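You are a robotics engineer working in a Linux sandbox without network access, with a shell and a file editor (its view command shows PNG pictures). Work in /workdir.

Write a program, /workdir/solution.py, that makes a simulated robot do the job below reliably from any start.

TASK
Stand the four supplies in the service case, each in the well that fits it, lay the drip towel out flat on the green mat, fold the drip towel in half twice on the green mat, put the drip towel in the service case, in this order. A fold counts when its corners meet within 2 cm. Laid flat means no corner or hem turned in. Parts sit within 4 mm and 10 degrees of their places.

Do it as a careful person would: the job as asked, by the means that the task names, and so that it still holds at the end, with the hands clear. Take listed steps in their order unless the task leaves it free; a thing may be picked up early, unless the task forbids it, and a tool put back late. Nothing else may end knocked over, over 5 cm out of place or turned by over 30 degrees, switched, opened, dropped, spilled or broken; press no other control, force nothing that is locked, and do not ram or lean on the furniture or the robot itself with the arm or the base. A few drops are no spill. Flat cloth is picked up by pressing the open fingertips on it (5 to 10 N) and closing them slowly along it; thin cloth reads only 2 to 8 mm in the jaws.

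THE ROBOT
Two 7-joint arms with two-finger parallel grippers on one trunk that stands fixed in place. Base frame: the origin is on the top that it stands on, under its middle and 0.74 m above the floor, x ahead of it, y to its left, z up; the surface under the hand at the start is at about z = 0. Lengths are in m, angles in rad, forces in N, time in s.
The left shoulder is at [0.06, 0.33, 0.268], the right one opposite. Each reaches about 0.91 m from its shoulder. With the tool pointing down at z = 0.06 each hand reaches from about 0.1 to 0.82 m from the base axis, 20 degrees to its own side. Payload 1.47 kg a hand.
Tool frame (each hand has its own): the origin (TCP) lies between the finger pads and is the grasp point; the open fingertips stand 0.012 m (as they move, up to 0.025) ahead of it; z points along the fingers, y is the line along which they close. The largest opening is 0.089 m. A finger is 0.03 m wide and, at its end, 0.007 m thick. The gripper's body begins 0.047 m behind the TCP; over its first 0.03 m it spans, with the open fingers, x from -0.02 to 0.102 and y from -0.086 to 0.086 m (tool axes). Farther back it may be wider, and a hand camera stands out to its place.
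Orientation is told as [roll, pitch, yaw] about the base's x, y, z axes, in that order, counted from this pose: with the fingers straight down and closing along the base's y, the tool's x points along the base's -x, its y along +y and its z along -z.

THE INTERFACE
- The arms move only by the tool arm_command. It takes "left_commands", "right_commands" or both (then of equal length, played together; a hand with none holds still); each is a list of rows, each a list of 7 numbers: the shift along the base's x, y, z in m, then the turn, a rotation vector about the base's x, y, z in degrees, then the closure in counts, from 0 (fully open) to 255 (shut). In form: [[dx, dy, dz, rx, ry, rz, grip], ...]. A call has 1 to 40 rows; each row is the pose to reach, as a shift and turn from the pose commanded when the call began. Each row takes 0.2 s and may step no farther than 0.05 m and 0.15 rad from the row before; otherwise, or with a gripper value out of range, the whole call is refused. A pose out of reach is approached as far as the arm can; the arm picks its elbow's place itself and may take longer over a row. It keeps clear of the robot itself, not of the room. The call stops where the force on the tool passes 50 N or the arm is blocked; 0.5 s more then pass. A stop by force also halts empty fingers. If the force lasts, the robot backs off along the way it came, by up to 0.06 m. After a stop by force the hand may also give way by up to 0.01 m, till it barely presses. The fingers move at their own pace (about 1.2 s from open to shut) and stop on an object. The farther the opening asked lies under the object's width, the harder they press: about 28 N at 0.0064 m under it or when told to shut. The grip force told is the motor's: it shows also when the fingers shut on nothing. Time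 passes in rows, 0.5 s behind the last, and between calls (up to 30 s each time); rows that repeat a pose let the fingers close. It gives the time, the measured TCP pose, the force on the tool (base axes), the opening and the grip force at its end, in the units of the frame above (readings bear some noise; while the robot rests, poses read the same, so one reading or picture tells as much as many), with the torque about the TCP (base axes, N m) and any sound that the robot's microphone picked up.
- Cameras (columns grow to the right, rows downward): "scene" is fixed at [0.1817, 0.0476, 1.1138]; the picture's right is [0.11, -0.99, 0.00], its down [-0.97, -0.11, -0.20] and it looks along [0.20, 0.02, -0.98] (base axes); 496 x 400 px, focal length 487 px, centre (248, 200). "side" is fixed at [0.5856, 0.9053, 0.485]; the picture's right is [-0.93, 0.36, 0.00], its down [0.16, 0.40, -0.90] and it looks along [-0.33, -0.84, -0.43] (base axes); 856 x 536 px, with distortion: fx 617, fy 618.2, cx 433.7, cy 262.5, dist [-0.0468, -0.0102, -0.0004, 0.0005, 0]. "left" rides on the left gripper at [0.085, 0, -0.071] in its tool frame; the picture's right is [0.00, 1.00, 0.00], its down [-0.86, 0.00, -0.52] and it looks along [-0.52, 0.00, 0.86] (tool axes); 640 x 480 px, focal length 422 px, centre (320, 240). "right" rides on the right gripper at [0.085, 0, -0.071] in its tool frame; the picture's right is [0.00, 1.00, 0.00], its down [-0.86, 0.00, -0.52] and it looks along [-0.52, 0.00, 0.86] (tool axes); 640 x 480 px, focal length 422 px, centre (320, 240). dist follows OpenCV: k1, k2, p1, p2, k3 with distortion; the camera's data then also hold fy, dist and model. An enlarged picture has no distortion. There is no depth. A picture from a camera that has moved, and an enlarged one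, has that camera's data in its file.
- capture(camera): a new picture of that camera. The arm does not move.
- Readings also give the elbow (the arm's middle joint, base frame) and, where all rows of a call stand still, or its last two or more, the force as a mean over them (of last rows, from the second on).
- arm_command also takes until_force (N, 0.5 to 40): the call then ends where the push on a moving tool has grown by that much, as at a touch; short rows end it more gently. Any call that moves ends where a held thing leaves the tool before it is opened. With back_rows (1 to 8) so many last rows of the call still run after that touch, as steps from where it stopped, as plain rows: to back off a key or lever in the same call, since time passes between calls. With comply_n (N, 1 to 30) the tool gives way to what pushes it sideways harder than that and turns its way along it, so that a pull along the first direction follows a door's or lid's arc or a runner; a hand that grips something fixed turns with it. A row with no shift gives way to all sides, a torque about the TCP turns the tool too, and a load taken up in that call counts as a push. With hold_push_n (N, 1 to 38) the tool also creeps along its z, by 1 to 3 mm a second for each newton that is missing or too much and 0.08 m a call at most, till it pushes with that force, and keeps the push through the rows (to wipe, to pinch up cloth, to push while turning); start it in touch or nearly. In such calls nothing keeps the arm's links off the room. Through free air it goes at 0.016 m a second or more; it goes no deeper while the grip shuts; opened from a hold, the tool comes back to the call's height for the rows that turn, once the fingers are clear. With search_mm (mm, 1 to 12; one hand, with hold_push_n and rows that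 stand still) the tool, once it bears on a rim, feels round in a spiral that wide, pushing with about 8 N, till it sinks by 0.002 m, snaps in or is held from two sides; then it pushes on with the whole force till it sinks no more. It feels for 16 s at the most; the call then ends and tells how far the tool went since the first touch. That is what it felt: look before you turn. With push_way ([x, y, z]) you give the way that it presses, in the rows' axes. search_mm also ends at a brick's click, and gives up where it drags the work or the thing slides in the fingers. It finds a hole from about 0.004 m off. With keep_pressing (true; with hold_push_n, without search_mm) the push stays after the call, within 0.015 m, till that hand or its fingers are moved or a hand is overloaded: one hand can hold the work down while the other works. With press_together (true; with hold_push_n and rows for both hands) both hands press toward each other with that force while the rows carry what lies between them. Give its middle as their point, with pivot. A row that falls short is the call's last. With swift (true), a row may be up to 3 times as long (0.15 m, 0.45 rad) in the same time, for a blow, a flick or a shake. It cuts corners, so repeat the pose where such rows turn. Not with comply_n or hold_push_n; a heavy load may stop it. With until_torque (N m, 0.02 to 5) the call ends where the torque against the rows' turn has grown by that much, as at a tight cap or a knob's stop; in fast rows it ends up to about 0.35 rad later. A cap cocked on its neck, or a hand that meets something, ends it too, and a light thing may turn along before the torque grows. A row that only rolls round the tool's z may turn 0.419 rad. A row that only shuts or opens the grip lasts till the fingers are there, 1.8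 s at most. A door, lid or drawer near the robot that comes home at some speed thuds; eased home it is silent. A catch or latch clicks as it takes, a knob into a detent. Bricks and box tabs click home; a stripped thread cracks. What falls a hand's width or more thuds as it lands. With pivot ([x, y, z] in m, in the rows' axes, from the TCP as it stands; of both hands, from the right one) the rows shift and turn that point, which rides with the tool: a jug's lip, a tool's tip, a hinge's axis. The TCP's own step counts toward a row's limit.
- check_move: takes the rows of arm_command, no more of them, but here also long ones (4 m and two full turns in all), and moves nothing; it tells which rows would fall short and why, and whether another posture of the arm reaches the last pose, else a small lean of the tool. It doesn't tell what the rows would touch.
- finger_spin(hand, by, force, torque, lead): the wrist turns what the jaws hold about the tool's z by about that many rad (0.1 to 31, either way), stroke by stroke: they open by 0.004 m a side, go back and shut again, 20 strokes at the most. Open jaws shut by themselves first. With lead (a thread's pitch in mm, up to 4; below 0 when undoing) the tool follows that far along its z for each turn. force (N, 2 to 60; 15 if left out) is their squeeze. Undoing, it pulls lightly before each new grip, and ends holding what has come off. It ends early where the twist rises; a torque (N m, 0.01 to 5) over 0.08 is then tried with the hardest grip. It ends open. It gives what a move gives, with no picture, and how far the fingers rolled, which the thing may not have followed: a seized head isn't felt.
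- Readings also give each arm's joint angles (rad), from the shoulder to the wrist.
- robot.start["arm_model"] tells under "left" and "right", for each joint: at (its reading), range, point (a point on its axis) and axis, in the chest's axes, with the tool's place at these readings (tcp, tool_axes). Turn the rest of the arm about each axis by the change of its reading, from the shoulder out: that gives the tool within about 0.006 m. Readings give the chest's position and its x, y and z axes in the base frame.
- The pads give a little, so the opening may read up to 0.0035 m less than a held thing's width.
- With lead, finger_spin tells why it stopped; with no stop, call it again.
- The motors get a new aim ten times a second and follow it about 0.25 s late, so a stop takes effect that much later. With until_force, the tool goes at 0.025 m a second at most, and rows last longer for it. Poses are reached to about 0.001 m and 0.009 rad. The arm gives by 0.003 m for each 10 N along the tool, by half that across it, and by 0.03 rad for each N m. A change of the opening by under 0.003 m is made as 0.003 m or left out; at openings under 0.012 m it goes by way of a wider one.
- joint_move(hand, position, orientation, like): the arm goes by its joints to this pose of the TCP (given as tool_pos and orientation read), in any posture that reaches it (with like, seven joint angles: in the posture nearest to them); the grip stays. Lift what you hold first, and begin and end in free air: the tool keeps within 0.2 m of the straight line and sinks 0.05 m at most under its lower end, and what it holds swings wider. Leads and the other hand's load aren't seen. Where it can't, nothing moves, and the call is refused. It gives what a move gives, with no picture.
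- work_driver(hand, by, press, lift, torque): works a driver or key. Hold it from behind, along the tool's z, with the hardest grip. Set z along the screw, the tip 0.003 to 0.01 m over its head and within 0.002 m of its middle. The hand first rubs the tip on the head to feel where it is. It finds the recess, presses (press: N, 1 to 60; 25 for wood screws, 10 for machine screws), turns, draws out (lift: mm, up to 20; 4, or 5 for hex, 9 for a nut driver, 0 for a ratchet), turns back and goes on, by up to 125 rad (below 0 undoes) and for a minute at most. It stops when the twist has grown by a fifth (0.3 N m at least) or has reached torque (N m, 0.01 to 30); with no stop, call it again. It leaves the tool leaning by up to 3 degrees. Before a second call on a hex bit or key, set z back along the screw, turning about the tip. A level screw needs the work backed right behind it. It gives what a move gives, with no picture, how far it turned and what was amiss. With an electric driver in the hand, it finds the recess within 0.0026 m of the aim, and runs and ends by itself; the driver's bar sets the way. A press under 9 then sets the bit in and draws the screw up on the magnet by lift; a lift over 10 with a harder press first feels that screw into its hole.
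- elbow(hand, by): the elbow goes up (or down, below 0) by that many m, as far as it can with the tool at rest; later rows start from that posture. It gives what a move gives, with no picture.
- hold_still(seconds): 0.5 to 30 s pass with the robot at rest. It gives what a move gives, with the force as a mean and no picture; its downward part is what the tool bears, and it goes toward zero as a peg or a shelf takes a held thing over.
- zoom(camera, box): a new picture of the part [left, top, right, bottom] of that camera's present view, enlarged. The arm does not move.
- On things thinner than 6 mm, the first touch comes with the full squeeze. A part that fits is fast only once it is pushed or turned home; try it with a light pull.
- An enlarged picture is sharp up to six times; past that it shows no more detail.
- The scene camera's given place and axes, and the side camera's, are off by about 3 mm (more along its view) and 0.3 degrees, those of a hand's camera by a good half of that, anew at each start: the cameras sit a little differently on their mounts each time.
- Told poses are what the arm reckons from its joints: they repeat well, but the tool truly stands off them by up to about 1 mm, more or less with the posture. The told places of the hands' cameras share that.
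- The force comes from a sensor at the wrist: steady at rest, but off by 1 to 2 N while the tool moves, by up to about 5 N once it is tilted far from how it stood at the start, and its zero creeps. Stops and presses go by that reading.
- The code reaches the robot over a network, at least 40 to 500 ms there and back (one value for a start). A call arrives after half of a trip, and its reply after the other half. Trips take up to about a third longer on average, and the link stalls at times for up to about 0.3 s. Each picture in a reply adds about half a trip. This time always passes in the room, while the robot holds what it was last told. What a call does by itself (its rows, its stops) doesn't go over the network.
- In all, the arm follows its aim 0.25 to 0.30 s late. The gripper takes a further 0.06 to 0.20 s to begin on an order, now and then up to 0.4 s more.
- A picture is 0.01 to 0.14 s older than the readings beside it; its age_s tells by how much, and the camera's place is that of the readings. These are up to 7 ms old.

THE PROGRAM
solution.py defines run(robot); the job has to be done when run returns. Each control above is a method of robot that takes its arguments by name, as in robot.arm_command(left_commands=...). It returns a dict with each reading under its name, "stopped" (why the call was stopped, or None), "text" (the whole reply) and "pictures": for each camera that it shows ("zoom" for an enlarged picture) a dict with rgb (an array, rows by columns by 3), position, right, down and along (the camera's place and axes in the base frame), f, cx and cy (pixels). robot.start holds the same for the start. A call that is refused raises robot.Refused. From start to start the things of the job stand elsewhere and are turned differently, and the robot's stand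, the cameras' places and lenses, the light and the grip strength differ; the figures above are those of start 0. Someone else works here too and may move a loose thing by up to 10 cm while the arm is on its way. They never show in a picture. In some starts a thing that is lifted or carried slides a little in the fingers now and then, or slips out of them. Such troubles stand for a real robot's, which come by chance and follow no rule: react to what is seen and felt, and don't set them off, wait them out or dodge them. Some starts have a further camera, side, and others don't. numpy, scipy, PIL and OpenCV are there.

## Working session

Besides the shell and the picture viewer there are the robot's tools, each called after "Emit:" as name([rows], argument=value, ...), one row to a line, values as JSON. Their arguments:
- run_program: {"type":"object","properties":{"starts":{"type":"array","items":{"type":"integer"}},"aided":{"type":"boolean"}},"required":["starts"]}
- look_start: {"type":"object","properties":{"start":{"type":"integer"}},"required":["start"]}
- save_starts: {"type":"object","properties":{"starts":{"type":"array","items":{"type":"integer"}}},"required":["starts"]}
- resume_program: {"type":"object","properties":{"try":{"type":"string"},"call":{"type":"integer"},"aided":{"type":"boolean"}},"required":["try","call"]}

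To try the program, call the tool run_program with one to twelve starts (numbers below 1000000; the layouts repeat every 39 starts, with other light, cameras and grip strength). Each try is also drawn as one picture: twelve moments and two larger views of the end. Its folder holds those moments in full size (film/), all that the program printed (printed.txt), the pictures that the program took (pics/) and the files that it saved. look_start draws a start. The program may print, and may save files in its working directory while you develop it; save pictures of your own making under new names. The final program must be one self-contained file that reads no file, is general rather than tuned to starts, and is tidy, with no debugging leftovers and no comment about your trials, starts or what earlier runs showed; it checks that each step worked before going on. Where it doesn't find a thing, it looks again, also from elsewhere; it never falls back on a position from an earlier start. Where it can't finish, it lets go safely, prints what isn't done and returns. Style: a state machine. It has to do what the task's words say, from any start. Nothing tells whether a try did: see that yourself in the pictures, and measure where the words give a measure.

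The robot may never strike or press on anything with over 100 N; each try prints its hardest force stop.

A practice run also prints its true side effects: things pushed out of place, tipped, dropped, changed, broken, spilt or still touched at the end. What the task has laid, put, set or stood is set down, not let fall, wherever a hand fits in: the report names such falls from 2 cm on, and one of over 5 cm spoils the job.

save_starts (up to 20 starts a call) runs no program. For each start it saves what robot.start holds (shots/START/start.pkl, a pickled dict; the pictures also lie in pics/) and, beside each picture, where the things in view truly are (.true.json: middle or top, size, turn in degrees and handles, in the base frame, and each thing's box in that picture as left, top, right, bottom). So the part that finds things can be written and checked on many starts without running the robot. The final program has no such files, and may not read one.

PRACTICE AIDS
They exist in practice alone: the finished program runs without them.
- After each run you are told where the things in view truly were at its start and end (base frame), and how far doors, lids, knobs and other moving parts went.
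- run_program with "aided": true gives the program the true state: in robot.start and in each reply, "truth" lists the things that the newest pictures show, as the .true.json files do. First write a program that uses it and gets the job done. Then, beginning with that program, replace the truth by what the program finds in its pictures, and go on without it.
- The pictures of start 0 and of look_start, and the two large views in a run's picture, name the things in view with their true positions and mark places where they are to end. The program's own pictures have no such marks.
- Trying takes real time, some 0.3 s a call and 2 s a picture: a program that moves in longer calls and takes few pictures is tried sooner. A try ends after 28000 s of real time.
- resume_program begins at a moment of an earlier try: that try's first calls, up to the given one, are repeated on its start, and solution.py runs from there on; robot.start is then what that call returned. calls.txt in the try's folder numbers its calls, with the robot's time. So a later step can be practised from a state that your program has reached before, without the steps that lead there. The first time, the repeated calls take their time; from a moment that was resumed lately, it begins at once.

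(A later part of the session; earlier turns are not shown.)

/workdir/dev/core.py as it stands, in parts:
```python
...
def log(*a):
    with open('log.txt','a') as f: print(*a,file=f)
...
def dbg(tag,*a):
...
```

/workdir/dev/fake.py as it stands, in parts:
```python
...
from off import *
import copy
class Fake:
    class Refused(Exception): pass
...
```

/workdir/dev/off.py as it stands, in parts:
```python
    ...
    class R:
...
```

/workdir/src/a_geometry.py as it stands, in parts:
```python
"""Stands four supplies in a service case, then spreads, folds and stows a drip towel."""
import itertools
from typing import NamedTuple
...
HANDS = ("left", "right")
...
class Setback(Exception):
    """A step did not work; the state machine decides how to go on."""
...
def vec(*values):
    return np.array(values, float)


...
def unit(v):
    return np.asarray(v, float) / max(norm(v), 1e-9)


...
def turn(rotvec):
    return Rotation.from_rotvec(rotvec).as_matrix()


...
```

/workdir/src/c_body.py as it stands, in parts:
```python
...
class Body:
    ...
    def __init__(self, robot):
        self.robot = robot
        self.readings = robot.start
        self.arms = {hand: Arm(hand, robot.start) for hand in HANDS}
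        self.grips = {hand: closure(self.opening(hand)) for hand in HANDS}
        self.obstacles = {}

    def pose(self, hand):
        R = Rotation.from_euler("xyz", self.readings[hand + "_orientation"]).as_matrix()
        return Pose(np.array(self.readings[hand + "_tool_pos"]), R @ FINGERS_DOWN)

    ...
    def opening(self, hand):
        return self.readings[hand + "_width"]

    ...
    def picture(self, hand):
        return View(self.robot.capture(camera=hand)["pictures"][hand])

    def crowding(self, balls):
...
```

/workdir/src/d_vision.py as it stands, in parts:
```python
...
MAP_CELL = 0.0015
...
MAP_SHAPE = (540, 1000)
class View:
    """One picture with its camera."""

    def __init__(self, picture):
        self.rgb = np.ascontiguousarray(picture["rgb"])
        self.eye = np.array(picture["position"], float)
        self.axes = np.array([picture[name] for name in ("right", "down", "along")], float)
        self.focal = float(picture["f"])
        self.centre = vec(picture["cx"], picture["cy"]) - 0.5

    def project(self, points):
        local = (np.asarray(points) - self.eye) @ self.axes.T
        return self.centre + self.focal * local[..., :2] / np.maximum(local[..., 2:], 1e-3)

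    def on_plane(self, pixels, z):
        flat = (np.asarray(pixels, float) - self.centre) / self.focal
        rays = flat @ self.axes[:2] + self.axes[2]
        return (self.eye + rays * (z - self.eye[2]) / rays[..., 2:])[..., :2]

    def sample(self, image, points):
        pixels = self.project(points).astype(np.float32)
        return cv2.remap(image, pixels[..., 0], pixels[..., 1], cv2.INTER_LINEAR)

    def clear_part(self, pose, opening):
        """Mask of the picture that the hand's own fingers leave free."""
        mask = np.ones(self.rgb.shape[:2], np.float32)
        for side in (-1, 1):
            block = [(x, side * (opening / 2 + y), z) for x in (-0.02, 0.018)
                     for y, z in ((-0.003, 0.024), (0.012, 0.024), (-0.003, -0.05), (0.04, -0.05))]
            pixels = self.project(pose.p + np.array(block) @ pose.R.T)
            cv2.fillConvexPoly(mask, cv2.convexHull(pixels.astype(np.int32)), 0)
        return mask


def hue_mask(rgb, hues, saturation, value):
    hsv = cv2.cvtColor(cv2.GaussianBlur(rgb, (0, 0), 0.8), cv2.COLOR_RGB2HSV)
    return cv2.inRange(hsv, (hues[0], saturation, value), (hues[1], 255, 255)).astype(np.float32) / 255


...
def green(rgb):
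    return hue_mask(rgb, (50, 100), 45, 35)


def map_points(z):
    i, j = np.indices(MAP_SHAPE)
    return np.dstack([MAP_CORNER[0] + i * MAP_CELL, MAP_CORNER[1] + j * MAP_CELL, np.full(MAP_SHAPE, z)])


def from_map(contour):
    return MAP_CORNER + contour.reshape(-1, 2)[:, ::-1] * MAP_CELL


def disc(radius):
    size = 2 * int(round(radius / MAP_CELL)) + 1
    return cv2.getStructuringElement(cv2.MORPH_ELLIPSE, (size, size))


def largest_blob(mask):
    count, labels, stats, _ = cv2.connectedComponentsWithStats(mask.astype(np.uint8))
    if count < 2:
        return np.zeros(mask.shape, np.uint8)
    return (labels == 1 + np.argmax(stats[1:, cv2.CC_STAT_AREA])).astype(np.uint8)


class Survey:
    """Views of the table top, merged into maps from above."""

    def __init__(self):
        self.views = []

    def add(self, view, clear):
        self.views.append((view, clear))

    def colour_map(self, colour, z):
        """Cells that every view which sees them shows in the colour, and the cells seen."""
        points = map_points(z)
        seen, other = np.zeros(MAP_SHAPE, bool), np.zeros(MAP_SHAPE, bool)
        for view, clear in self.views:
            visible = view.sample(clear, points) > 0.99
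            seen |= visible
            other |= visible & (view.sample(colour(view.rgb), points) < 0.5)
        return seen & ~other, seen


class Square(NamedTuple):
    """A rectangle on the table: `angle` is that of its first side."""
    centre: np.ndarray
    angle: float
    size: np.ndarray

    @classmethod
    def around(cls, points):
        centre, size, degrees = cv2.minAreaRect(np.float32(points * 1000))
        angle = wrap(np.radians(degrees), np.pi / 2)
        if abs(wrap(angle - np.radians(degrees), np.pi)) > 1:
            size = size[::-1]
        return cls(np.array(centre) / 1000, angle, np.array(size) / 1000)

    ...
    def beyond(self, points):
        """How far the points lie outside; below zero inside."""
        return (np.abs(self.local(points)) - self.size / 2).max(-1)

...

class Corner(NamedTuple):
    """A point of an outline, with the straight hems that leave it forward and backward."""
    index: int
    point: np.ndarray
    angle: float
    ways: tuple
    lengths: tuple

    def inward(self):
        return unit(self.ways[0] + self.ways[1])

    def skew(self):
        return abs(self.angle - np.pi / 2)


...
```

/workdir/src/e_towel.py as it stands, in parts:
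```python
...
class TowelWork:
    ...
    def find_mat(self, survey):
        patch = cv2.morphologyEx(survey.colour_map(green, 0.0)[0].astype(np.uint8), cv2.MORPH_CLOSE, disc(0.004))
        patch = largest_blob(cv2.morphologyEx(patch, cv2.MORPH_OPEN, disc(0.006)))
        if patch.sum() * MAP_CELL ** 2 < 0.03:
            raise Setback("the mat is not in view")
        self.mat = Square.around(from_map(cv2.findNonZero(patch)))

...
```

```bash
cd /workdir; cp src/e_towel.py dev/old3_e_towel.py
python3 - <<'E'
s=open('src/d_vision.py').read()
s=s.replace('''    def project(self, points):
''','''    def remounted(self, mount):
        """The same picture with the camera shifted and turned in its own axes."""
        view = copy.copy(self)
        view.eye, view.axes = self.eye + mount[:3] @ self.axes, turn(mount[3:]) @ self.axes
        return view

    def project(self, points):
''')
s=s.replace('''    def __init__(self, picture):
        self.rgb = np.ascontiguousarray(picture["rgb"])
''','''    def __init__(self, picture):
        self.rgb = np.ascontiguousarray(picture["rgb"])
        self.clear = np.ones(self.rgb.shape[:2], np.float32)
''')
a=s.index("    def clear_part(self"); b=s.index("def hue_mask")
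s=s[:a]+'''    def sees(self, points):
        return self.sample(self.clear, points) > 0.99

    def mask_fingers(self, pose, opening):
        for side in (-1, 1):
            block = [(x, side * (opening / 2 + y), z) for x in (-0.02, 0.018)
                     for y, z in ((-0.003, 0.024), (0.012, 0.024), (-0.003, -0.05), (0.04, -0.05))]
            pixels = self.project(pose.p + np.array(block) @ pose.R.T)
            cv2.fillConvexPoly(self.clear, cv2.convexHull(pixels.astype(np.int32)), 0)


def blur(image, sigma):
    return cv2.GaussianBlur(image, (0, 0), sigma)


'''+s[b:]
s=s.replace("cv2.cvtColor(cv2.GaussianBlur(rgb, (0, 0), 0.8), cv2.COLOR_RGB2HSV)","cv2.cvtColor(blur(rgb, 0.8), cv2.COLOR_RGB2HSV)")
a=s.index("class Survey:"); b=s.index("class Square(")
s=s[:a]+'''def colour_map(views, colour, z):
    """Cells that every view which sees them shows in the colour, and the cells seen."""
    points = map_points(z)
    seen, other = np.zeros(MAP_SHAPE, bool), np.zeros(MAP_SHAPE, bool)
    for view in views:
        visible = view.sees(points)
        seen |= visible
        other |= visible & (view.sample(colour(view.rgb), points) < 0.5)
    return seen & ~other, seen


'''+s[b:]
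a=s.index("class Corner(")
s=s[:a]+'''def find_mat(views):
    patch = cv2.morphologyEx(np.uint8(colour_map(views, green, 0.0)[0]), cv2.MORPH_CLOSE, disc(0.004))
    patch = largest_blob(cv2.morphologyEx(patch, cv2.MORPH_OPEN, disc(0.006)))
    if patch.sum() * MAP_CELL ** 2 < 0.03:
        raise Setback("the mat is not in view")
    return Square.around(from_map(cv2.findNonZero(patch)))


def mat_edge_pixels(view, mat):
    """Pixels at which the green of the mat gives way to the bare table."""
    corners, steps, pixels = mat.corners(), np.linspace(-0.012, 0.012, 49), []
    for a, b in zip(corners, np.roll(corners, 1, 0)):
        stations = a + np.linspace(0.05, 0.95, 40)[:, None] * (b - a)
        outward = unit((a + b) / 2 - mat.centre)
        points = np.dstack([stations[:, None] + steps[:, None] * outward, np.zeros((40, 49))])
        red = view.sample(np.float32(view.rgb[..., 0]), points)
        inside, outside = np.median(red[:, :10], axis=1), np.median(red[:, -10:], axis=1)
        good = view.sees(points).all(1) & (outside > inside + 25)
        good &= view.sample(green(view.rgb), points[:, :10]).mean(1) > 0.7
        good &= view.sample(1 - hue_mask(view.rgb, (0, 180), 70, 0), points[:, -10:]).min(1) > 0.9
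        for line, profile, low, high in zip(points[good], red[good], inside[good], outside[good]):
            k = np.argmax(profile > (low + high) / 2)
            share = ((low + high) / 2 - profile[k - 1]) / (profile[k] - profile[k - 1] + 1e-6)
            pixels.append(view.project(line[k - 1] + share * (line[k] - line[k - 1])))
    return np.reshape(pixels, (-1, 2))


def calibrate(looks, mat):
    """The hand cameras' mounting errors and the mat, from each hand's looks at its edges."""
    edges = [(k, view, mat_edge_pixels(view, mat)) for k, hand in enumerate(HANDS) for view in looks[hand]]

    def misfit(x):
        square, mounts = Square(x[:2], x[2], x[3:5]), x[5:].reshape(2, 6)
        gaps = [square.beyond(view.remounted(mounts[k]).on_plane(pixels, 0.0)) / 0.002 for k, view, pixels in edges]
        return np.concatenate(gaps + [x[5:] / 0.003])

    x = least_squares(misfit, np.r_[mat.centre, mat.angle, mat.size, np.zeros(12)], loss="soft_l1", x_scale=0.001).x
    dbg('calib', x, [len(e[2]) for e in edges], np.std(misfit(x)[:-12]) * 2)
    return dict(zip(HANDS, x[5:].reshape(2, 6))), Square(x[:2], x[2], x[3:5])


class Relief:
    """Heights of the towel, from matching the grain of its weave in two views."""
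    CELL = 0.001
    LEVELS = np.r_[-0.002:0.016:0.001, 0.016:0.06:0.0015]
    UNKNOWN = 0.02

    def __init__(self, views, mat, rim):
        both = np.vstack([mat.corners(), rim])
        self.origin = both.min(0) - 0.03
        x, y = np.float32(np.mgrid[[slice(a, b, self.CELL) for a, b in zip(self.origin, both.max(0) + 0.03)]])
        ground = np.dstack([x, y, 0 * x])
        grains = [self.grain(view, ground, yellow) for view in views]
        shift = self.register(*(blur(self.grain(view, ground, green), 1) for view in views))
        grains[1] = cv2.warpAffine(grains[1], shift, x.shape[::-1], flags=cv2.INTER_LINEAR | cv2.WARP_INVERSE_MAP)
        (top, left), (bottom, right) = np.int32((np.array([rim.min(0) - 0.02, rim.max(0) + 0.02]) - self.origin) / self.CELL)
        x, y = x[top:bottom, left:right], y[top:bottom, left:right]
        scores = np.array([self.match(*(self.lifted(view, grain, x, y, z) for view, grain in zip(views, grains)))
                           for z in self.LEVELS])
        levels = self.LEVELS[:, None, None]
        weights = np.exp(25 * (scores - scores.max(0))) * (np.abs(levels - self.LEVELS[scores.argmax(0)]) < 0.0031)
        self.heights = np.where(scores.max(0) > 0.27, (weights * levels).sum(0) / weights.sum(0), self.UNKNOWN)
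        self.corner = vec(x[1, 1], y[1, 1])

    @staticmethod
    def grain(view, ground, colour):
        """The fine pattern of what has this colour, as if it lay on the table."""
        mask = cv2.erode(np.float32((view.sample(colour(view.rgb), ground) > 0.5) & view.sees(ground)), np.ones((5, 5)))
        light = np.log(view.sample(np.float32(view.rgb), ground)[..., :2].sum(2) + 10) * mask
        fine, coarse = (blur(light, sigma) / (blur(mask, sigma) + 1e-4) for sigma in (0.9, 3.5))
        detail = (fine - coarse) * mask
        return np.tanh(detail / (2.25 * np.median(np.abs(detail[mask > 0])) + 1e-6)) if mask.any() else detail

    @staticmethod
    def register(first, second):
        """The small affine shift that lays two pictures of the mat's grid on each other."""
        scores = cv2.matchTemplate(second, first[8:-8, 8:-8], cv2.TM_CCORR)
        row, column = np.array(np.unravel_index(scores.argmax(), scores.shape)) - 8
        shift = np.float32([[1, 0, column], [0, 1, row]])
        try:
            return cv2.findTransformECC(first, second, shift.copy(), cv2.MOTION_AFFINE, (3, 20, 1e-3), None, 3)[1]
        except cv2.error:
            return shift

    def lifted(self, view, grain, x, y, z):
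        spread = z / (view.eye[2] - z)
        rows, columns = ((c + (c - eye) * spread - origin) / self.CELL for c, eye, origin in zip((x, y), view.eye, self.origin))
        return cv2.remap(grain, np.float32(columns), np.float32(rows), cv2.INTER_LINEAR)

    @staticmethod
    def match(a, b):
        ab, aa, bb = (blur(cv2.resize(product, None, fx=1 / 3, fy=1 / 3, interpolation=cv2.INTER_AREA), 2)
                      for product in (a * b, a * a, b * b))
        return ab / (np.sqrt(aa * bb) + 0.03)

    def __call__(self, points):
        cells = np.moveaxis((points - self.corner) / (3 * self.CELL), -1, 0)
        return ndimage.map_coordinates(self.heights, cells, order=1, cval=self.UNKNOWN)


'''+s[a:]
open('src/d_vision.py','w').write(s)
s=open('src/a_geometry.py').read().replace("import itertools","import copy\nimport itertools")
open('src/a_geometry.py','w').write(s)
s=open('src/c_body.py').read()
s=s.replace('''        return View(self.robot.capture(camera=hand)["pictures"][hand])
''','''        view = View(self.robot.capture(camera=hand)["pictures"][hand]).remounted(self.mounts[hand])
        view.mask_fingers(self.pose(hand), self.opening(hand))
        return view
''').replace('''        self.obstacles = {}
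''','''        self.mounts = {hand: np.zeros(6) for hand in HANDS}
        self.obstacles = {}
''')
open('src/c_body.py','w').write(s)
E
grep -h "^towel" runs/0{09,17,23}_*/log.txt | grep -E " \(?0\.9[7-9]| \(?1\.0" | cut -c1-150 | head -20
```

```text
towel (0.98, [[0.241, 0.144, 0.015], [0.248, -0.15, 0.013], [0.544, -0.17, 0.001], [0.516, 0.117, 0.001]]) area 0.0942 [0.314 0.315]
towel (0.99, [[0.238, 0.141, 0.015], [0.234, -0.164, 0.014], [0.535, -0.177, 0.001], [0.513, 0.109, 0.001]]) area 0.0952 [0.318 0.313]
towel (0.99, [[0.542, 0.153, 0.011], [0.235, 0.139, 0.013], [0.236, -0.159, 0.001], [0.522, -0.129, 0.001]]) area 0.095 [0.313 0.318]
towel (0.99, [[0.254, 0.148, 0.011], [0.236, -0.154, 0.014], [0.539, -0.187, 0.001], [0.535, 0.101, 0.001]]) area 0.0954 [0.315 0.319]
towel (0.99, [[0.55, 0.151, 0.01], [0.243, 0.144, 0.009], [0.238, -0.158, 0.001], [0.519, -0.131, 0.001]]) area 0.0956 [0.316 0.319]
towel (0.98, [[0.538, -0.269, 0.001], [0.239, -0.261, 0.016], [0.236, 0.048, 0.013], [0.539, 0.038, 0.018]]) area 0.0965 [0.316 0.318]
towel (0.97, [[0.239, -0.05, 0.015], [0.545, -0.054, 0.001], [0.541, -0.363, 0.006], [0.238, -0.36, 0.015]]) area 0.0953 [0.316 0.314]
towel (0.99, [[0.251, -0.041, 0.015], [0.557, -0.039, 0.006], [0.557, -0.349, 0.005], [0.257, -0.351, 0.015]]) area 0.0961 [0.315 0.316]
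towel (0.99, [[0.539, -0.217, 0.001], [0.531, 0.086, 0.015], [0.23, 0.099, 0.01], [0.238, -0.204, 0.018]]) area 0.0966 [0.314 0.319]
towel (0.97, [[0.57, -0.191, 0.001], [0.544, 0.11, 0.014], [0.247, 0.115, 0.009], [0.27, -0.189, 0.018]]) area 0.0948 [0.311 0.32 ]
towel (0.99, [[0.233, 0.188, 0.014], [0.237, -0.12, 0.015], [0.543, -0.124, 0.001], [0.517, 0.165, 0.001]]) area 0.0961 [0.317 0.318]
towel (0.97, [[0.538, -0.135, 0.001], [0.231, -0.122, 0.003], [0.241, 0.185, 0.017], [0.52, 0.157, 0.015]]) area 0.0946 [0.312 0.316]
towel (0.98, [[0.249, -0.12, 0.001], [0.231, 0.187, 0.005], [0.527, 0.222, 0.013], [0.534, -0.068, 0.015]]) area 0.0948 [0.315 0.317]
towel (0.98, [[0.244, 0.181, 0.001], [0.243, -0.126, 0.001], [0.558, -0.127, 0.001], [0.522, 0.138, 0.001]]) area 0.0943 [0.315 0.315]
towel (0.98, [[0.239, 0.179, 0.001], [0.241, -0.127, 0.001], [0.543, -0.138, 0.001], [0.513, 0.137, 0.001]]) area 0.0942 [0.315 0.314]
towel (0.98, [[0.239, 0.179, 0.001], [0.241, -0.127, 0.001], [0.543, -0.138, 0.001], [0.513, 0.137, 0.001]]) area 0.0942 [0.315 0.314]
towel (0.98, [[0.239, 0.179, 0.001], [0.241, -0.127, 0.001], [0.543, -0.138, 0.001], [0.513, 0.137, 0.001]]) area 0.0941 [0.315 0.314]
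towel (0.99, [[0.544, 0.196, 0.001], [0.237, 0.178, 0.001], [0.239, -0.12, 0.001], [0.511, -0.083, 0.001]]) area 0.0951 [0.315 0.316]
towel (0.98, [[0.529, 0.216, 0.001], [0.223, 0.188, 0.001], [0.238, -0.113, 0.001], [0.509, -0.064, 0.001]]) area 0.095 [0.315 0.317]
towel8 0.98 top 0.016 z [1, 8, 1, 1] d [311, 314, 313, 300, 442, 433] [[225, 97], [536, 93], [532, -221], [220, -203]]
```

```bash
cd /workdir; ls; wc -l src/*.py dev/*.py; cat mk.sh; cat src/a_geometry.py
```

```text
__pycache__
dev
mk.sh
pics
runs
shots
solution.py
src
start0
   103 src/a_geometry.py
   152 src/b_arm.py
   206 src/c_body.py
   318 src/d_vision.py
   385 src/e_towel.py
    17 dev/an1.py
  1153 dev/core.py
    19 dev/exp1.py
    37 dev/exp10.py
    15 dev/exp11.py
    16 dev/exp12.py
     6 dev/exp13.py
    10 dev/exp14.py
    38 dev/exp15.py
    35 dev/exp2.py
    41 dev/exp3.py
    30 dev/exp4.py
    18 dev/exp5.py
    29 dev/exp6.py
    16 dev/exp7.py
    32 dev/exp8.py
    28 dev/exp9.py
    55 dev/fake.py
    95 dev/harness.py
    14 dev/hi.py
    15 dev/kin.py
    70 dev/lib0.py
    92 dev/lib1.py
    22 dev/lib7.py
    18 dev/mont.py
    46 dev/off.py
   268 dev/old2_e_towel.py
   385 dev/old3_e_towel.py
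   232 dev/old_e_towel.py
    18 dev/ov.py
    26 dev/st1.py
    50 dev/st2.py
    20 dev/t.py
    22 dev/t2.py
    31 dev/t3.py
    24 dev/t4.py
    26 dev/tab.py
     3 dev/variant.py
    19 dev/xs.py
  4255 total
#!/bin/bash
# mk.sh EXP : dev build;  mk.sh : final build
cd /workdir
if [ -n "$1" ]; then cat src/[a-z]_*.py dev/harness.py dev/$1.py > solution.py
else cat src/[a-z]_*.py | grep -v '^\s*dbg(' > solution.py; fi
cat src/[a-z]_*.py dev/harness.py > dev/core.py
python3 -m py_compile solution.py && wc -l solution.py
"""Stands four supplies in a service case, then spreads, folds and stows a drip towel."""
import copy
import itertools
from typing import NamedTuple

import cv2
import numpy as np
from scipy import ndimage
from scipy.optimize import least_squares
from scipy.spatial.transform import Rotation

HANDS = ("left", "right")
SIDE = {"left": 1.0, "right": -1.0}
OTHER = {"left": "right", "right": "left"}
UP = np.array([0.0, 0.0, 1.0])


class Setback(Exception):
    """A step did not work; the state machine decides how to go on."""


# ---------------------------------------------------------------- geometry

def vec(*values):
    return np.array(values, float)


def at(point, z):
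    return vec(point[0], point[1], z)


def norm(v):
    return float(np.linalg.norm(v))


def unit(v):
    return np.asarray(v, float) / max(norm(v), 1e-9)


def heading(v):
    return float(np.arctan2(v[1], v[0]))


def along(angle):
    return vec(np.cos(angle), np.sin(angle))


def perp(v):
    return vec(-v[1], v[0])


def wrap(angle, period=2 * np.pi):
    return (angle + period / 2) % period - period / 2


def turn(rotvec):
    return Rotation.from_rotvec(rotvec).as_matrix()


def rotvec_between(start, end):
    return Rotation.from_matrix(end @ start.T).as_rotvec()


FINGERS_DOWN = np.diag([-1.0, 1.0, -1.0])


class Pose(NamedTuple):
    p: np.ndarray
    R: np.ndarray

    def shifted(self, shift):
        return Pose(self.p + shift, self.R)

    def raised(self, height):
        return Pose(self.p + height * UP, self.R)

    def at_height(self, z):
        return Pose(at(self.p, z), self.R)

    def toward(self, other, share):
        spin = turn(share * rotvec_between(self.R, other.R))
        return Pose(self.p + share * (other.p - self.p), spin @ self.R)


def tool(point, yaw, lean=(0.0, 0.0)):
    """Fingers down, closing across `yaw`; the wrist leans along `lean` by its length in rad."""
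    tilt = turn(vec(-lean[1], lean[0], 0.0))
    return Pose(np.asarray(point, float), tilt @ turn(yaw * UP) @ FINGERS_DOWN)


def subdivide(paths, step, turn_step=0.14):
    """Cuts the hands' waypoint lists, which are equally long, into rows that run together."""
    rows = {hand: [path[0]] for hand, path in paths.items()}
    for i in range(1, len(next(iter(paths.values())))):
        legs = [(path[i - 1], path[i]) for path in paths.values()]
        count = max(max(norm(b.p - a.p) / step, norm(rotvec_between(a.R, b.R)) / turn_step)
                    for a, b in legs)
        count = max(1, int(np.ceil(count)))
        for hand, (a, b) in zip(paths, legs):
            rows[hand] += [a.toward(b, k / count) for k in range(1, count + 1)]
    return rows
```

```bash
cd /workdir; cat src/b_arm.py src/c_body.py
```

```text
# ---------------------------------------------------------------- arm model

# Balls that cover the gripper: x, y, z in the tool frame, and radius.
HAND_BALLS = np.array([
    [0.0, 0.025, -0.005, 0.022], [0.0, -0.025, -0.005, 0.022],
    [0.0, 0.045, -0.065, 0.032], [0.0, -0.045, -0.065, 0.032],
    [0.0, 0.0, -0.11, 0.05], [0.0, 0.0, -0.17, 0.05], [0.0, 0.0, -0.23, 0.055],
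    [0.085, 0.0, -0.078, 0.034], [0.055, 0.0, -0.115, 0.03], [-0.055, 0.0, -0.15, 0.03]])
LINK_RADII = vec(0.085, 0.085, 0.075, 0.07, 0.065, 0.065)
BALL_RADII = np.concatenate([HAND_BALLS[:, 3], LINK_RADII])
ELBOW_BALL = len(HAND_BALLS) + 1
BACK_LIMIT = -0.05                # the elbow stays ahead of this x, clear of the wall
ELBOW_LIMIT = 2.85                # bent farther, the wrist meets the upper arm
CAMERA_POLE = vec(0.03, 0.0)
UNFIT = 1000.0                    # cost of a posture or path that cannot be used


def penalty(margin, wanted):
    """Zero at the wanted margin, one at none, and UNFIT below none."""
    return np.clip(1 - margin / wanted, 0, None) ** 2 + UNFIT * (margin < 0)


def gap_between(balls_a, balls_b):
    """Least distance between two arms' balls, for each leading index."""
    spans = np.linalg.norm(balls_a[..., :, None, :] - balls_b[..., None, :, :], axis=-1)
    return (spans - BALL_RADII[:, None] - BALL_RADII).min(axis=(-1, -2))


class Arm:
    """Kinematics of one arm, worked for many postures at once."""

    def __init__(self, hand, start):
        model = start["arm_model"][hand]
        origin, axes = np.array(start["chest position"]), np.array(start["chest axes"])
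        self.side = SIDE[hand]
        self.zero = np.array(model["at"])
        self.low, self.high = np.array(model["range"]).T
        self.points = origin + np.array(model["point"]) @ axes
        self.axes = np.array([unit(a) for a in np.array(model["axis"]) @ axes])
        self.skews = np.array([np.cross(np.eye(3), a) for a in self.axes])
        self.tcp = origin + np.array(model["tcp"]) @ axes
        self.tool_axes = Rotation.from_matrix((np.array(model["tool_axes"]) @ axes).T).as_matrix()
        self.shoulder = self.points[0]
        self.seeds = np.random.default_rng(0).uniform(self.low, self.high, (90, 7))

    def elbow_room(self, point):
        """The lean of the wrist that eases the elbow at a point near the shoulder."""
        offset = point[:2] - self.shoulder[:2]
        return np.clip(2.5 * (0.38 - norm(offset)), 0, 0.45) * unit(offset)

    def forward(self, q):
        """Tool places and axes, joint places and Jacobians of the postures q."""
        R, t = np.tile(np.eye(3), (len(q), 1, 1)), np.zeros((len(q), 3))
        points, axes = [], []
        for i, K in enumerate(self.skews):
            points.append(R @ self.points[i] + t)
            axes.append(R @ self.axes[i])
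            angle = (q[:, i] - self.zero[i])[:, None, None]
            R = R @ (np.eye(3) + np.sin(angle) * K + (1 - np.cos(angle)) * (K @ K))
            t = points[-1] - R @ self.points[i]
        p, points, axes = R @ self.tcp + t, np.stack(points, 1), np.stack(axes, 1)
        jacobian = np.concatenate([np.cross(axes, p[:, None] - points), axes], 2)
        return p, R @ self.tool_axes, points, jacobian.transpose(0, 2, 1)

    def approach(self, q, pose, steps):
        """Moves the postures to the pose with least joint motion, as the controller does."""
        for _ in range(steps):
            p, R, _, J = self.forward(q)
            error = np.concatenate([pose.p - p, np.cross(R, pose.R, axis=-2).sum(-1) / 2], 1)
            JT = J.transpose(0, 2, 1)
            dq = (JT @ np.linalg.solve(J @ JT + 1e-4 * np.eye(6), error[..., None]))[..., 0]
            q = q + dq / np.maximum(1, np.abs(dq).max(1, keepdims=True) / 0.6)
        p, R, _, _ = self.forward(q)
        return q, np.linalg.norm(pose.p - p, axis=1) + 0.1 * np.linalg.norm(pose.R - R, axis=(1, 2))

    def postures(self, pose, now):
        """Postures that reach the pose, some of them near the present one."""
        near = now + np.random.default_rng(1).normal(0, 0.5, (40, 7)) * np.linspace(0, 1, 40)[:, None]
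        q, miss = self.approach(np.vstack([near, self.seeds]), pose, 25)
        q = self.low + (q - self.low) % (2 * np.pi)
        return q[(miss < 0.002) & (q < self.high).all(1)]

    def balls(self, q):
        p, R, points, _ = self.forward(q)
        shoulder, elbow, wrist = points[:, 0], points[:, 3], points[:, 5]
        links = [(shoulder + elbow) / 2] + [elbow + s * (wrist - elbow) for s in np.linspace(0, 1, 5)]
        hand = p[:, None] + HAND_BALLS[:, :3] @ R.transpose(0, 2, 1)
        return np.concatenate([hand, np.stack(links, 1)], 1)

    def strain(self, q, balls):
        """How near the postures come to joint stops, the room and the robot's own columns."""
        elbow, links = balls[:, ELBOW_BALL], balls[:, ELBOW_BALL:]
        outer = np.r_[:len(HAND_BALLS), -2, -1]
        cost = penalty(np.minimum(q - self.low, self.high - q).min(1) - 0.04, 0.35)
        cost += penalty(ELBOW_LIMIT - q[:, 3], 0.3)
        cost += penalty(balls[..., 0].min(1) - BACK_LIMIT, 0.1)
        cost += penalty(links[..., 2].min(1) - 0.17, 0.08)
        cost += 0.3 * penalty(self.side * elbow[:, 1] - 0.05, 0.28)
        cost += 0.3 * penalty(elbow[:, 2] - 0.17, 0.3)
        pole = np.linalg.norm(balls[..., :2] - CAMERA_POLE, axis=2) - BALL_RADII
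        cost += penalty(pole.min(1) - 0.05, 0.04)
        for foot in (self.shoulder, self.shoulder * vec(1, -1, 1)):
            offset = balls[:, outer] - foot
            offset[..., 2] = np.maximum(offset[..., 2], 0)
            cost += penalty((np.linalg.norm(offset, axis=2) - BALL_RADII[outer]).min(1) - 0.075, 0.06)
        return cost

    def rehearse(self, q, rows):
        """Cost of running the rows from each posture, and the balls in every row."""
        worst, trail = np.zeros(len(q)), []
        for pose in rows:
            moved, miss = self.approach(q, pose, 3)
            trail.append(self.balls(moved))
            jerk = penalty(0.7 - np.abs(moved - q).max(1), 0.45)
            worst = np.maximum(worst, self.strain(moved, trail[-1]) + jerk + UNFIT * (miss > 0.003))
            q = moved
        return worst, np.stack(trail, 1)

    def transit(self, starts, ends, other_balls):
        """Cost of going by the joints from each start straight to its end."""
        starts, ends = np.broadcast_arrays(starts, ends)
        shares = np.linspace(0, 1, 13)[:, None, None]
        q = (starts + shares * (ends - starts)).reshape(-1, 7)
        balls = self.balls(q)
        strain = self.strain(q, balls)
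        if other_balls is not None:
            strain += penalty(gap_between(balls, other_balls), 0.04)
        strain, balls = strain.reshape(len(shares), -1), balls.reshape(len(shares), len(ends), -1, 3)
        tip = balls[:, :, :2].mean(2)
        stray = np.linalg.norm(tip - (tip[0] + shares * (tip[-1] - tip[0])), axis=2).max(0)
        lowest = (balls[..., 2] - BALL_RADII).min(2)
        floor = np.minimum(np.minimum(lowest[0], lowest[-1]) - 0.01, 0.13)
        sag = np.minimum(tip[0, :, 2], tip[-1, :, 2]) - tip[..., 2].min(0)
        unsafe = (strain[1:-1] >= UNFIT).any(0) | (lowest < floor).any(0) | (stray > 0.18) | (sag > 0.04)
        return UNFIT * unsafe + 0.2 * strain[1:-1].max(0) + 0.05 * np.abs(ends - starts).sum(1)

    def passage(self, start, end, other_balls):
        """Cost and postures of a safe way between two postures, by a detour if need be."""
        cost = self.transit(start[None], end[None], other_balls)[0]
        if cost < UNFIT:
            return cost, [end]
        random = np.random.default_rng(2)
        stops = start + random.uniform(0.2, 0.8, (1500, 1)) * (end - start)
        stops += random.normal(0, 1, stops.shape) * np.linspace(0.15, 0.9, len(stops))[:, None]
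        balls = self.balls(stops)
        stops = stops[(self.strain(stops, balls) < 1) & (balls[..., 2].min(1) > 0.18)][:120]
        if not len(stops):
            return UNFIT, []
        costs = self.transit(start, stops, other_balls) + self.transit(stops, end, other_balls)
        return costs.min() + 0.5, [stops[np.argmin(costs)], end]


# ---------------------------------------------------------------- moving

FULL_OPENING = 0.0887
SHUT = 255
DETOUR = 1.5                      # cost of a posture that cannot be reached directly
LOST = "left the tool"             # part of the reason given when a held thing gets away
CAMERA_MOUNT = vec(0.085, 0.0, -0.071)
CAMERA_PITCH = 0.544              # a hand camera looks this far off the tool's z


def closure(opening):
    return int(round(np.clip(SHUT * (1 - opening / FULL_OPENING), 0, SHUT)))


def camera_pose(eye, target, top):
    """Tool pose that puts the hand camera at `eye`, aimed at `target`, its top toward `top`."""
    ahead = unit(target - eye)
    right = unit(np.cross(ahead, at(top, 0.0)))
    R = np.column_stack([np.cross(right, ahead), right, ahead]) @ turn(vec(0, CAMERA_PITCH, 0))
    return Pose(eye - R @ CAMERA_MOUNT, R)


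class Route(NamedTuple):
    """A rehearsed path of one hand, with the posture to begin it in."""
    cost: float
    path: list
    posture: np.ndarray
    balls: np.ndarray
    choice: int


class Plan(NamedTuple):
    """The hands' paths, and the postures by which each free hand gets to the first waypoint."""
    cost: float
    paths: dict
    entries: list

    def leg(self, first, last, hands=HANDS):
        return {hand: path[first:last] for hand, path in self.paths.items() if hand in hands}


NO_PLAN = Plan(UNFIT, {}, [])


class Body:
    """The robot's two arms: plans postures, moves, and checks that it arrived."""

    def __init__(self, robot):
        self.robot = robot
        self.readings = robot.start
        self.arms = {hand: Arm(hand, robot.start) for hand in HANDS}
        self.grips = {hand: closure(self.opening(hand)) for hand in HANDS}
        self.mounts = {hand: np.zeros(6) for hand in HANDS}
        self.obstacles = {}

    def pose(self, hand):
        R = Rotation.from_euler("xyz", self.readings[hand + "_orientation"]).as_matrix()
        return Pose(np.array(self.readings[hand + "_tool_pos"]), R @ FINGERS_DOWN)

    def joints(self, hand):
        return np.array(self.readings[hand + "_joint angles"])

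    def opening(self, hand):
        return self.readings[hand + "_width"]

    def force(self, hand):
        return np.array(self.readings[hand + "_wrist_force"])

    def balls(self, hand):
        return self.arms[hand].balls(self.joints(hand)[None])[0]

    def picture(self, hand):
        view = View(self.robot.capture(camera=hand)["pictures"][hand]).remounted(self.mounts[hand])
        view.mask_fingers(self.pose(hand), self.opening(hand))
        return view

    def crowding(self, balls):
        """Cost of a hand's passing near the known obstacles."""
        if not self.obstacles:
            return 0.0
        things = np.vstack(list(self.obstacles.values()))
        spans = np.linalg.norm(balls[:, :len(HAND_BALLS), None] - things[:, :3], axis=-1)
        return 2 * penalty((spans - HAND_BALLS[:, 3:] - things[:, 3]).min(), 0.025)

    def routes(self, hand, rows, path, choice, stay):
        """The best few ways for one hand to run the rows."""
        arm, now = self.arms[hand], self.joints(hand)
        q = now[None] if stay else arm.postures(rows[0], now)
        q = q[arm.strain(q, arm.balls(q)) < UNFIT] if len(q) else q
        if not len(q):
            return []
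        cost, balls = arm.rehearse(q, rows)
        cost += self.crowding(balls[np.argmin(cost)])
        if not stay:
            direct = arm.transit(now, q, None)
            cost += np.where(direct < UNFIT, direct, DETOUR + 0.15 * np.abs(q - now).sum(1))
        return [Route(cost[i], path, q[i], balls[i], choice) for i in np.argsort(cost)[:6]
                if cost[i] < UNFIT]

    def plan(self, choices, held=(), bias=0.0):
        """Picks one of the paths offered to each hand, each `bias` dearer than the one before."""
        offered = {(hand, i): path for hand in choices for i, path in enumerate(choices[hand])}
        rows = subdivide(offered, 0.06, 0.2)
        found = {hand: [] for hand in choices}
        for (hand, i), path in offered.items():
            found[hand] += self.routes(hand, rows[hand, i], path, i, hand in held)
        teams = []
        for routes in itertools.product(*found.values()):
            other = routes[1].balls if len(routes) == 2 else self.balls(OTHER[next(iter(found))])
            cost = sum(route.cost + bias * route.choice for route in routes)
            teams.append((cost + 2 * penalty(gap_between(routes[0].balls, other).min(), 0.04), routes))
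        tried = []
        for cost, routes in sorted(teams, key=lambda team: team[0]):
            postures = np.concatenate([route.posture for route in routes])
            if cost < UNFIT and len(tried) < 6 and all(np.abs(postures - t).max() > 0.5 for t in tried):
                tried.append(postures)
                entries = self.entries({h: r for h, r in zip(found, routes) if h not in held})
                if entries is not None:
                    return Plan(cost, {h: r.path for h, r in zip(found, routes)}, entries)
        return NO_PLAN

    def entries(self, routes):
        """The best order and postures in which the hands get to their routes; None if there is none."""
        best_cost, best = UNFIT, None
        for order in itertools.permutations(routes):
            places, total, entries = {hand: self.balls(hand) for hand in HANDS}, 0.0, []
            for hand in order:
                cost, stops = self.arms[hand].passage(self.joints(hand), routes[hand].posture, places[OTHER[hand]])
                places[hand], total = routes[hand].balls[0], total + cost
                entries.append((hand, stops))
            if total < best_cost:
                best_cost, best = total, entries
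        return best

    def enter(self, plan):
        """Brings the hands through free air to where their paths begin."""
        if plan is NO_PLAN:
            raise Setback("no posture reaches the place")
        dbg('enter', round(plan.cost, 2), [(h, len(s)) for h, s in plan.entries])
        for hand, stops in plan.entries:
            for stop in stops[:-1]:
                p, R, _, _ = self.arms[hand].forward(stop[None])
                self.swing(hand, Pose(p[0], R[0]), stop)
            self.swing(hand, plan.paths[hand][0], stops[-1])

    def swing(self, hand, pose, posture):
        orientation = Rotation.from_matrix(pose.R @ FINGERS_DOWN).as_euler("xyz")
        try:
            self.readings = self.robot.joint_move(
                hand=hand, position=pose.p.tolist(), orientation=orientation.tolist(),
                like=posture.tolist())
        except self.robot.Refused as refusal:
            raise Setback(f"the {hand} arm cannot go there") from refusal
        self.expect({hand: pose})

    def go_to(self, hand, poses):
        """Goes through free air to the first of the poses that is handy."""
        self.enter(self.plan({hand: [[pose] for pose in poses]}, bias=0.3))

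    def command(self, rows, closures=None, **options):
        """Sends each hand's poses after the first, with the closures if given; tells why it stopped."""
        commands = {}
        for hand, (origin, *poses) in rows.items():
            grips = closures or [self.grips[hand]] * len(poses)
            commands[hand + "_commands"] = [
                (pose.p - origin.p).tolist() + np.degrees(rotvec_between(origin.R, pose.R)).tolist() + [grip]
                for pose, grip in zip(poses, grips)]
            self.grips[hand] = grips[-1]
        self.readings = self.robot.arm_command(**commands, **options)
        return self.readings["stopped"]

    def move(self, paths, step=0.045, **options):
        """Runs the hands together through their waypoints; tells why it stopped, if it did."""
        rows = subdivide({hand: [self.pose(hand)] + paths[hand] for hand in paths}, step)
        for first in range(0, len(next(iter(rows.values()))) - 1, 40):
            stopped = self.command({hand: rows[hand][first:first + 41] for hand in rows}, **options)
            if stopped:
                return stopped
        return None

    def haul(self, paths, step=0.045):
        """Like run, but goes on if a hand loses the cloth, so that the other still lays it down."""
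        rows = subdivide({hand: [self.pose(hand)] + paths[hand] for hand in paths}, step)
        for _ in range(3):
            stopped = self.move({hand: rows[hand][1:] for hand in rows}, step + 0.004)
            if LOST not in (stopped or ""):
                break
            done = np.argmin(sum(np.array([norm(row.p - self.pose(hand).p) for row in rows[hand][:-1]])
                                 for hand in rows))
            rows = {hand: rows[hand][done:] for hand in rows}
        self.expect({hand: path[-1] for hand, path in paths.items()})

    def expect(self, poses, tolerance=0.012):
        for hand, pose in poses.items():
            if norm(self.pose(hand).p - pose.p) > tolerance:
                raise Setback(f"the {hand} hand did not arrive")

    def run(self, paths, step=0.045):
        """Like move, but the hands have to arrive."""
        self.move(paths, step)
        self.expect({hand: path[-1] for hand, path in paths.items()})

    def grip(self, hands, *closures, **options):
        """Works the fingers through the closures, a row each, while the hands stand still."""
        return self.command({hand: [self.pose(hand)] * (len(closures) + 1) for hand in hands}, closures, **options)
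```

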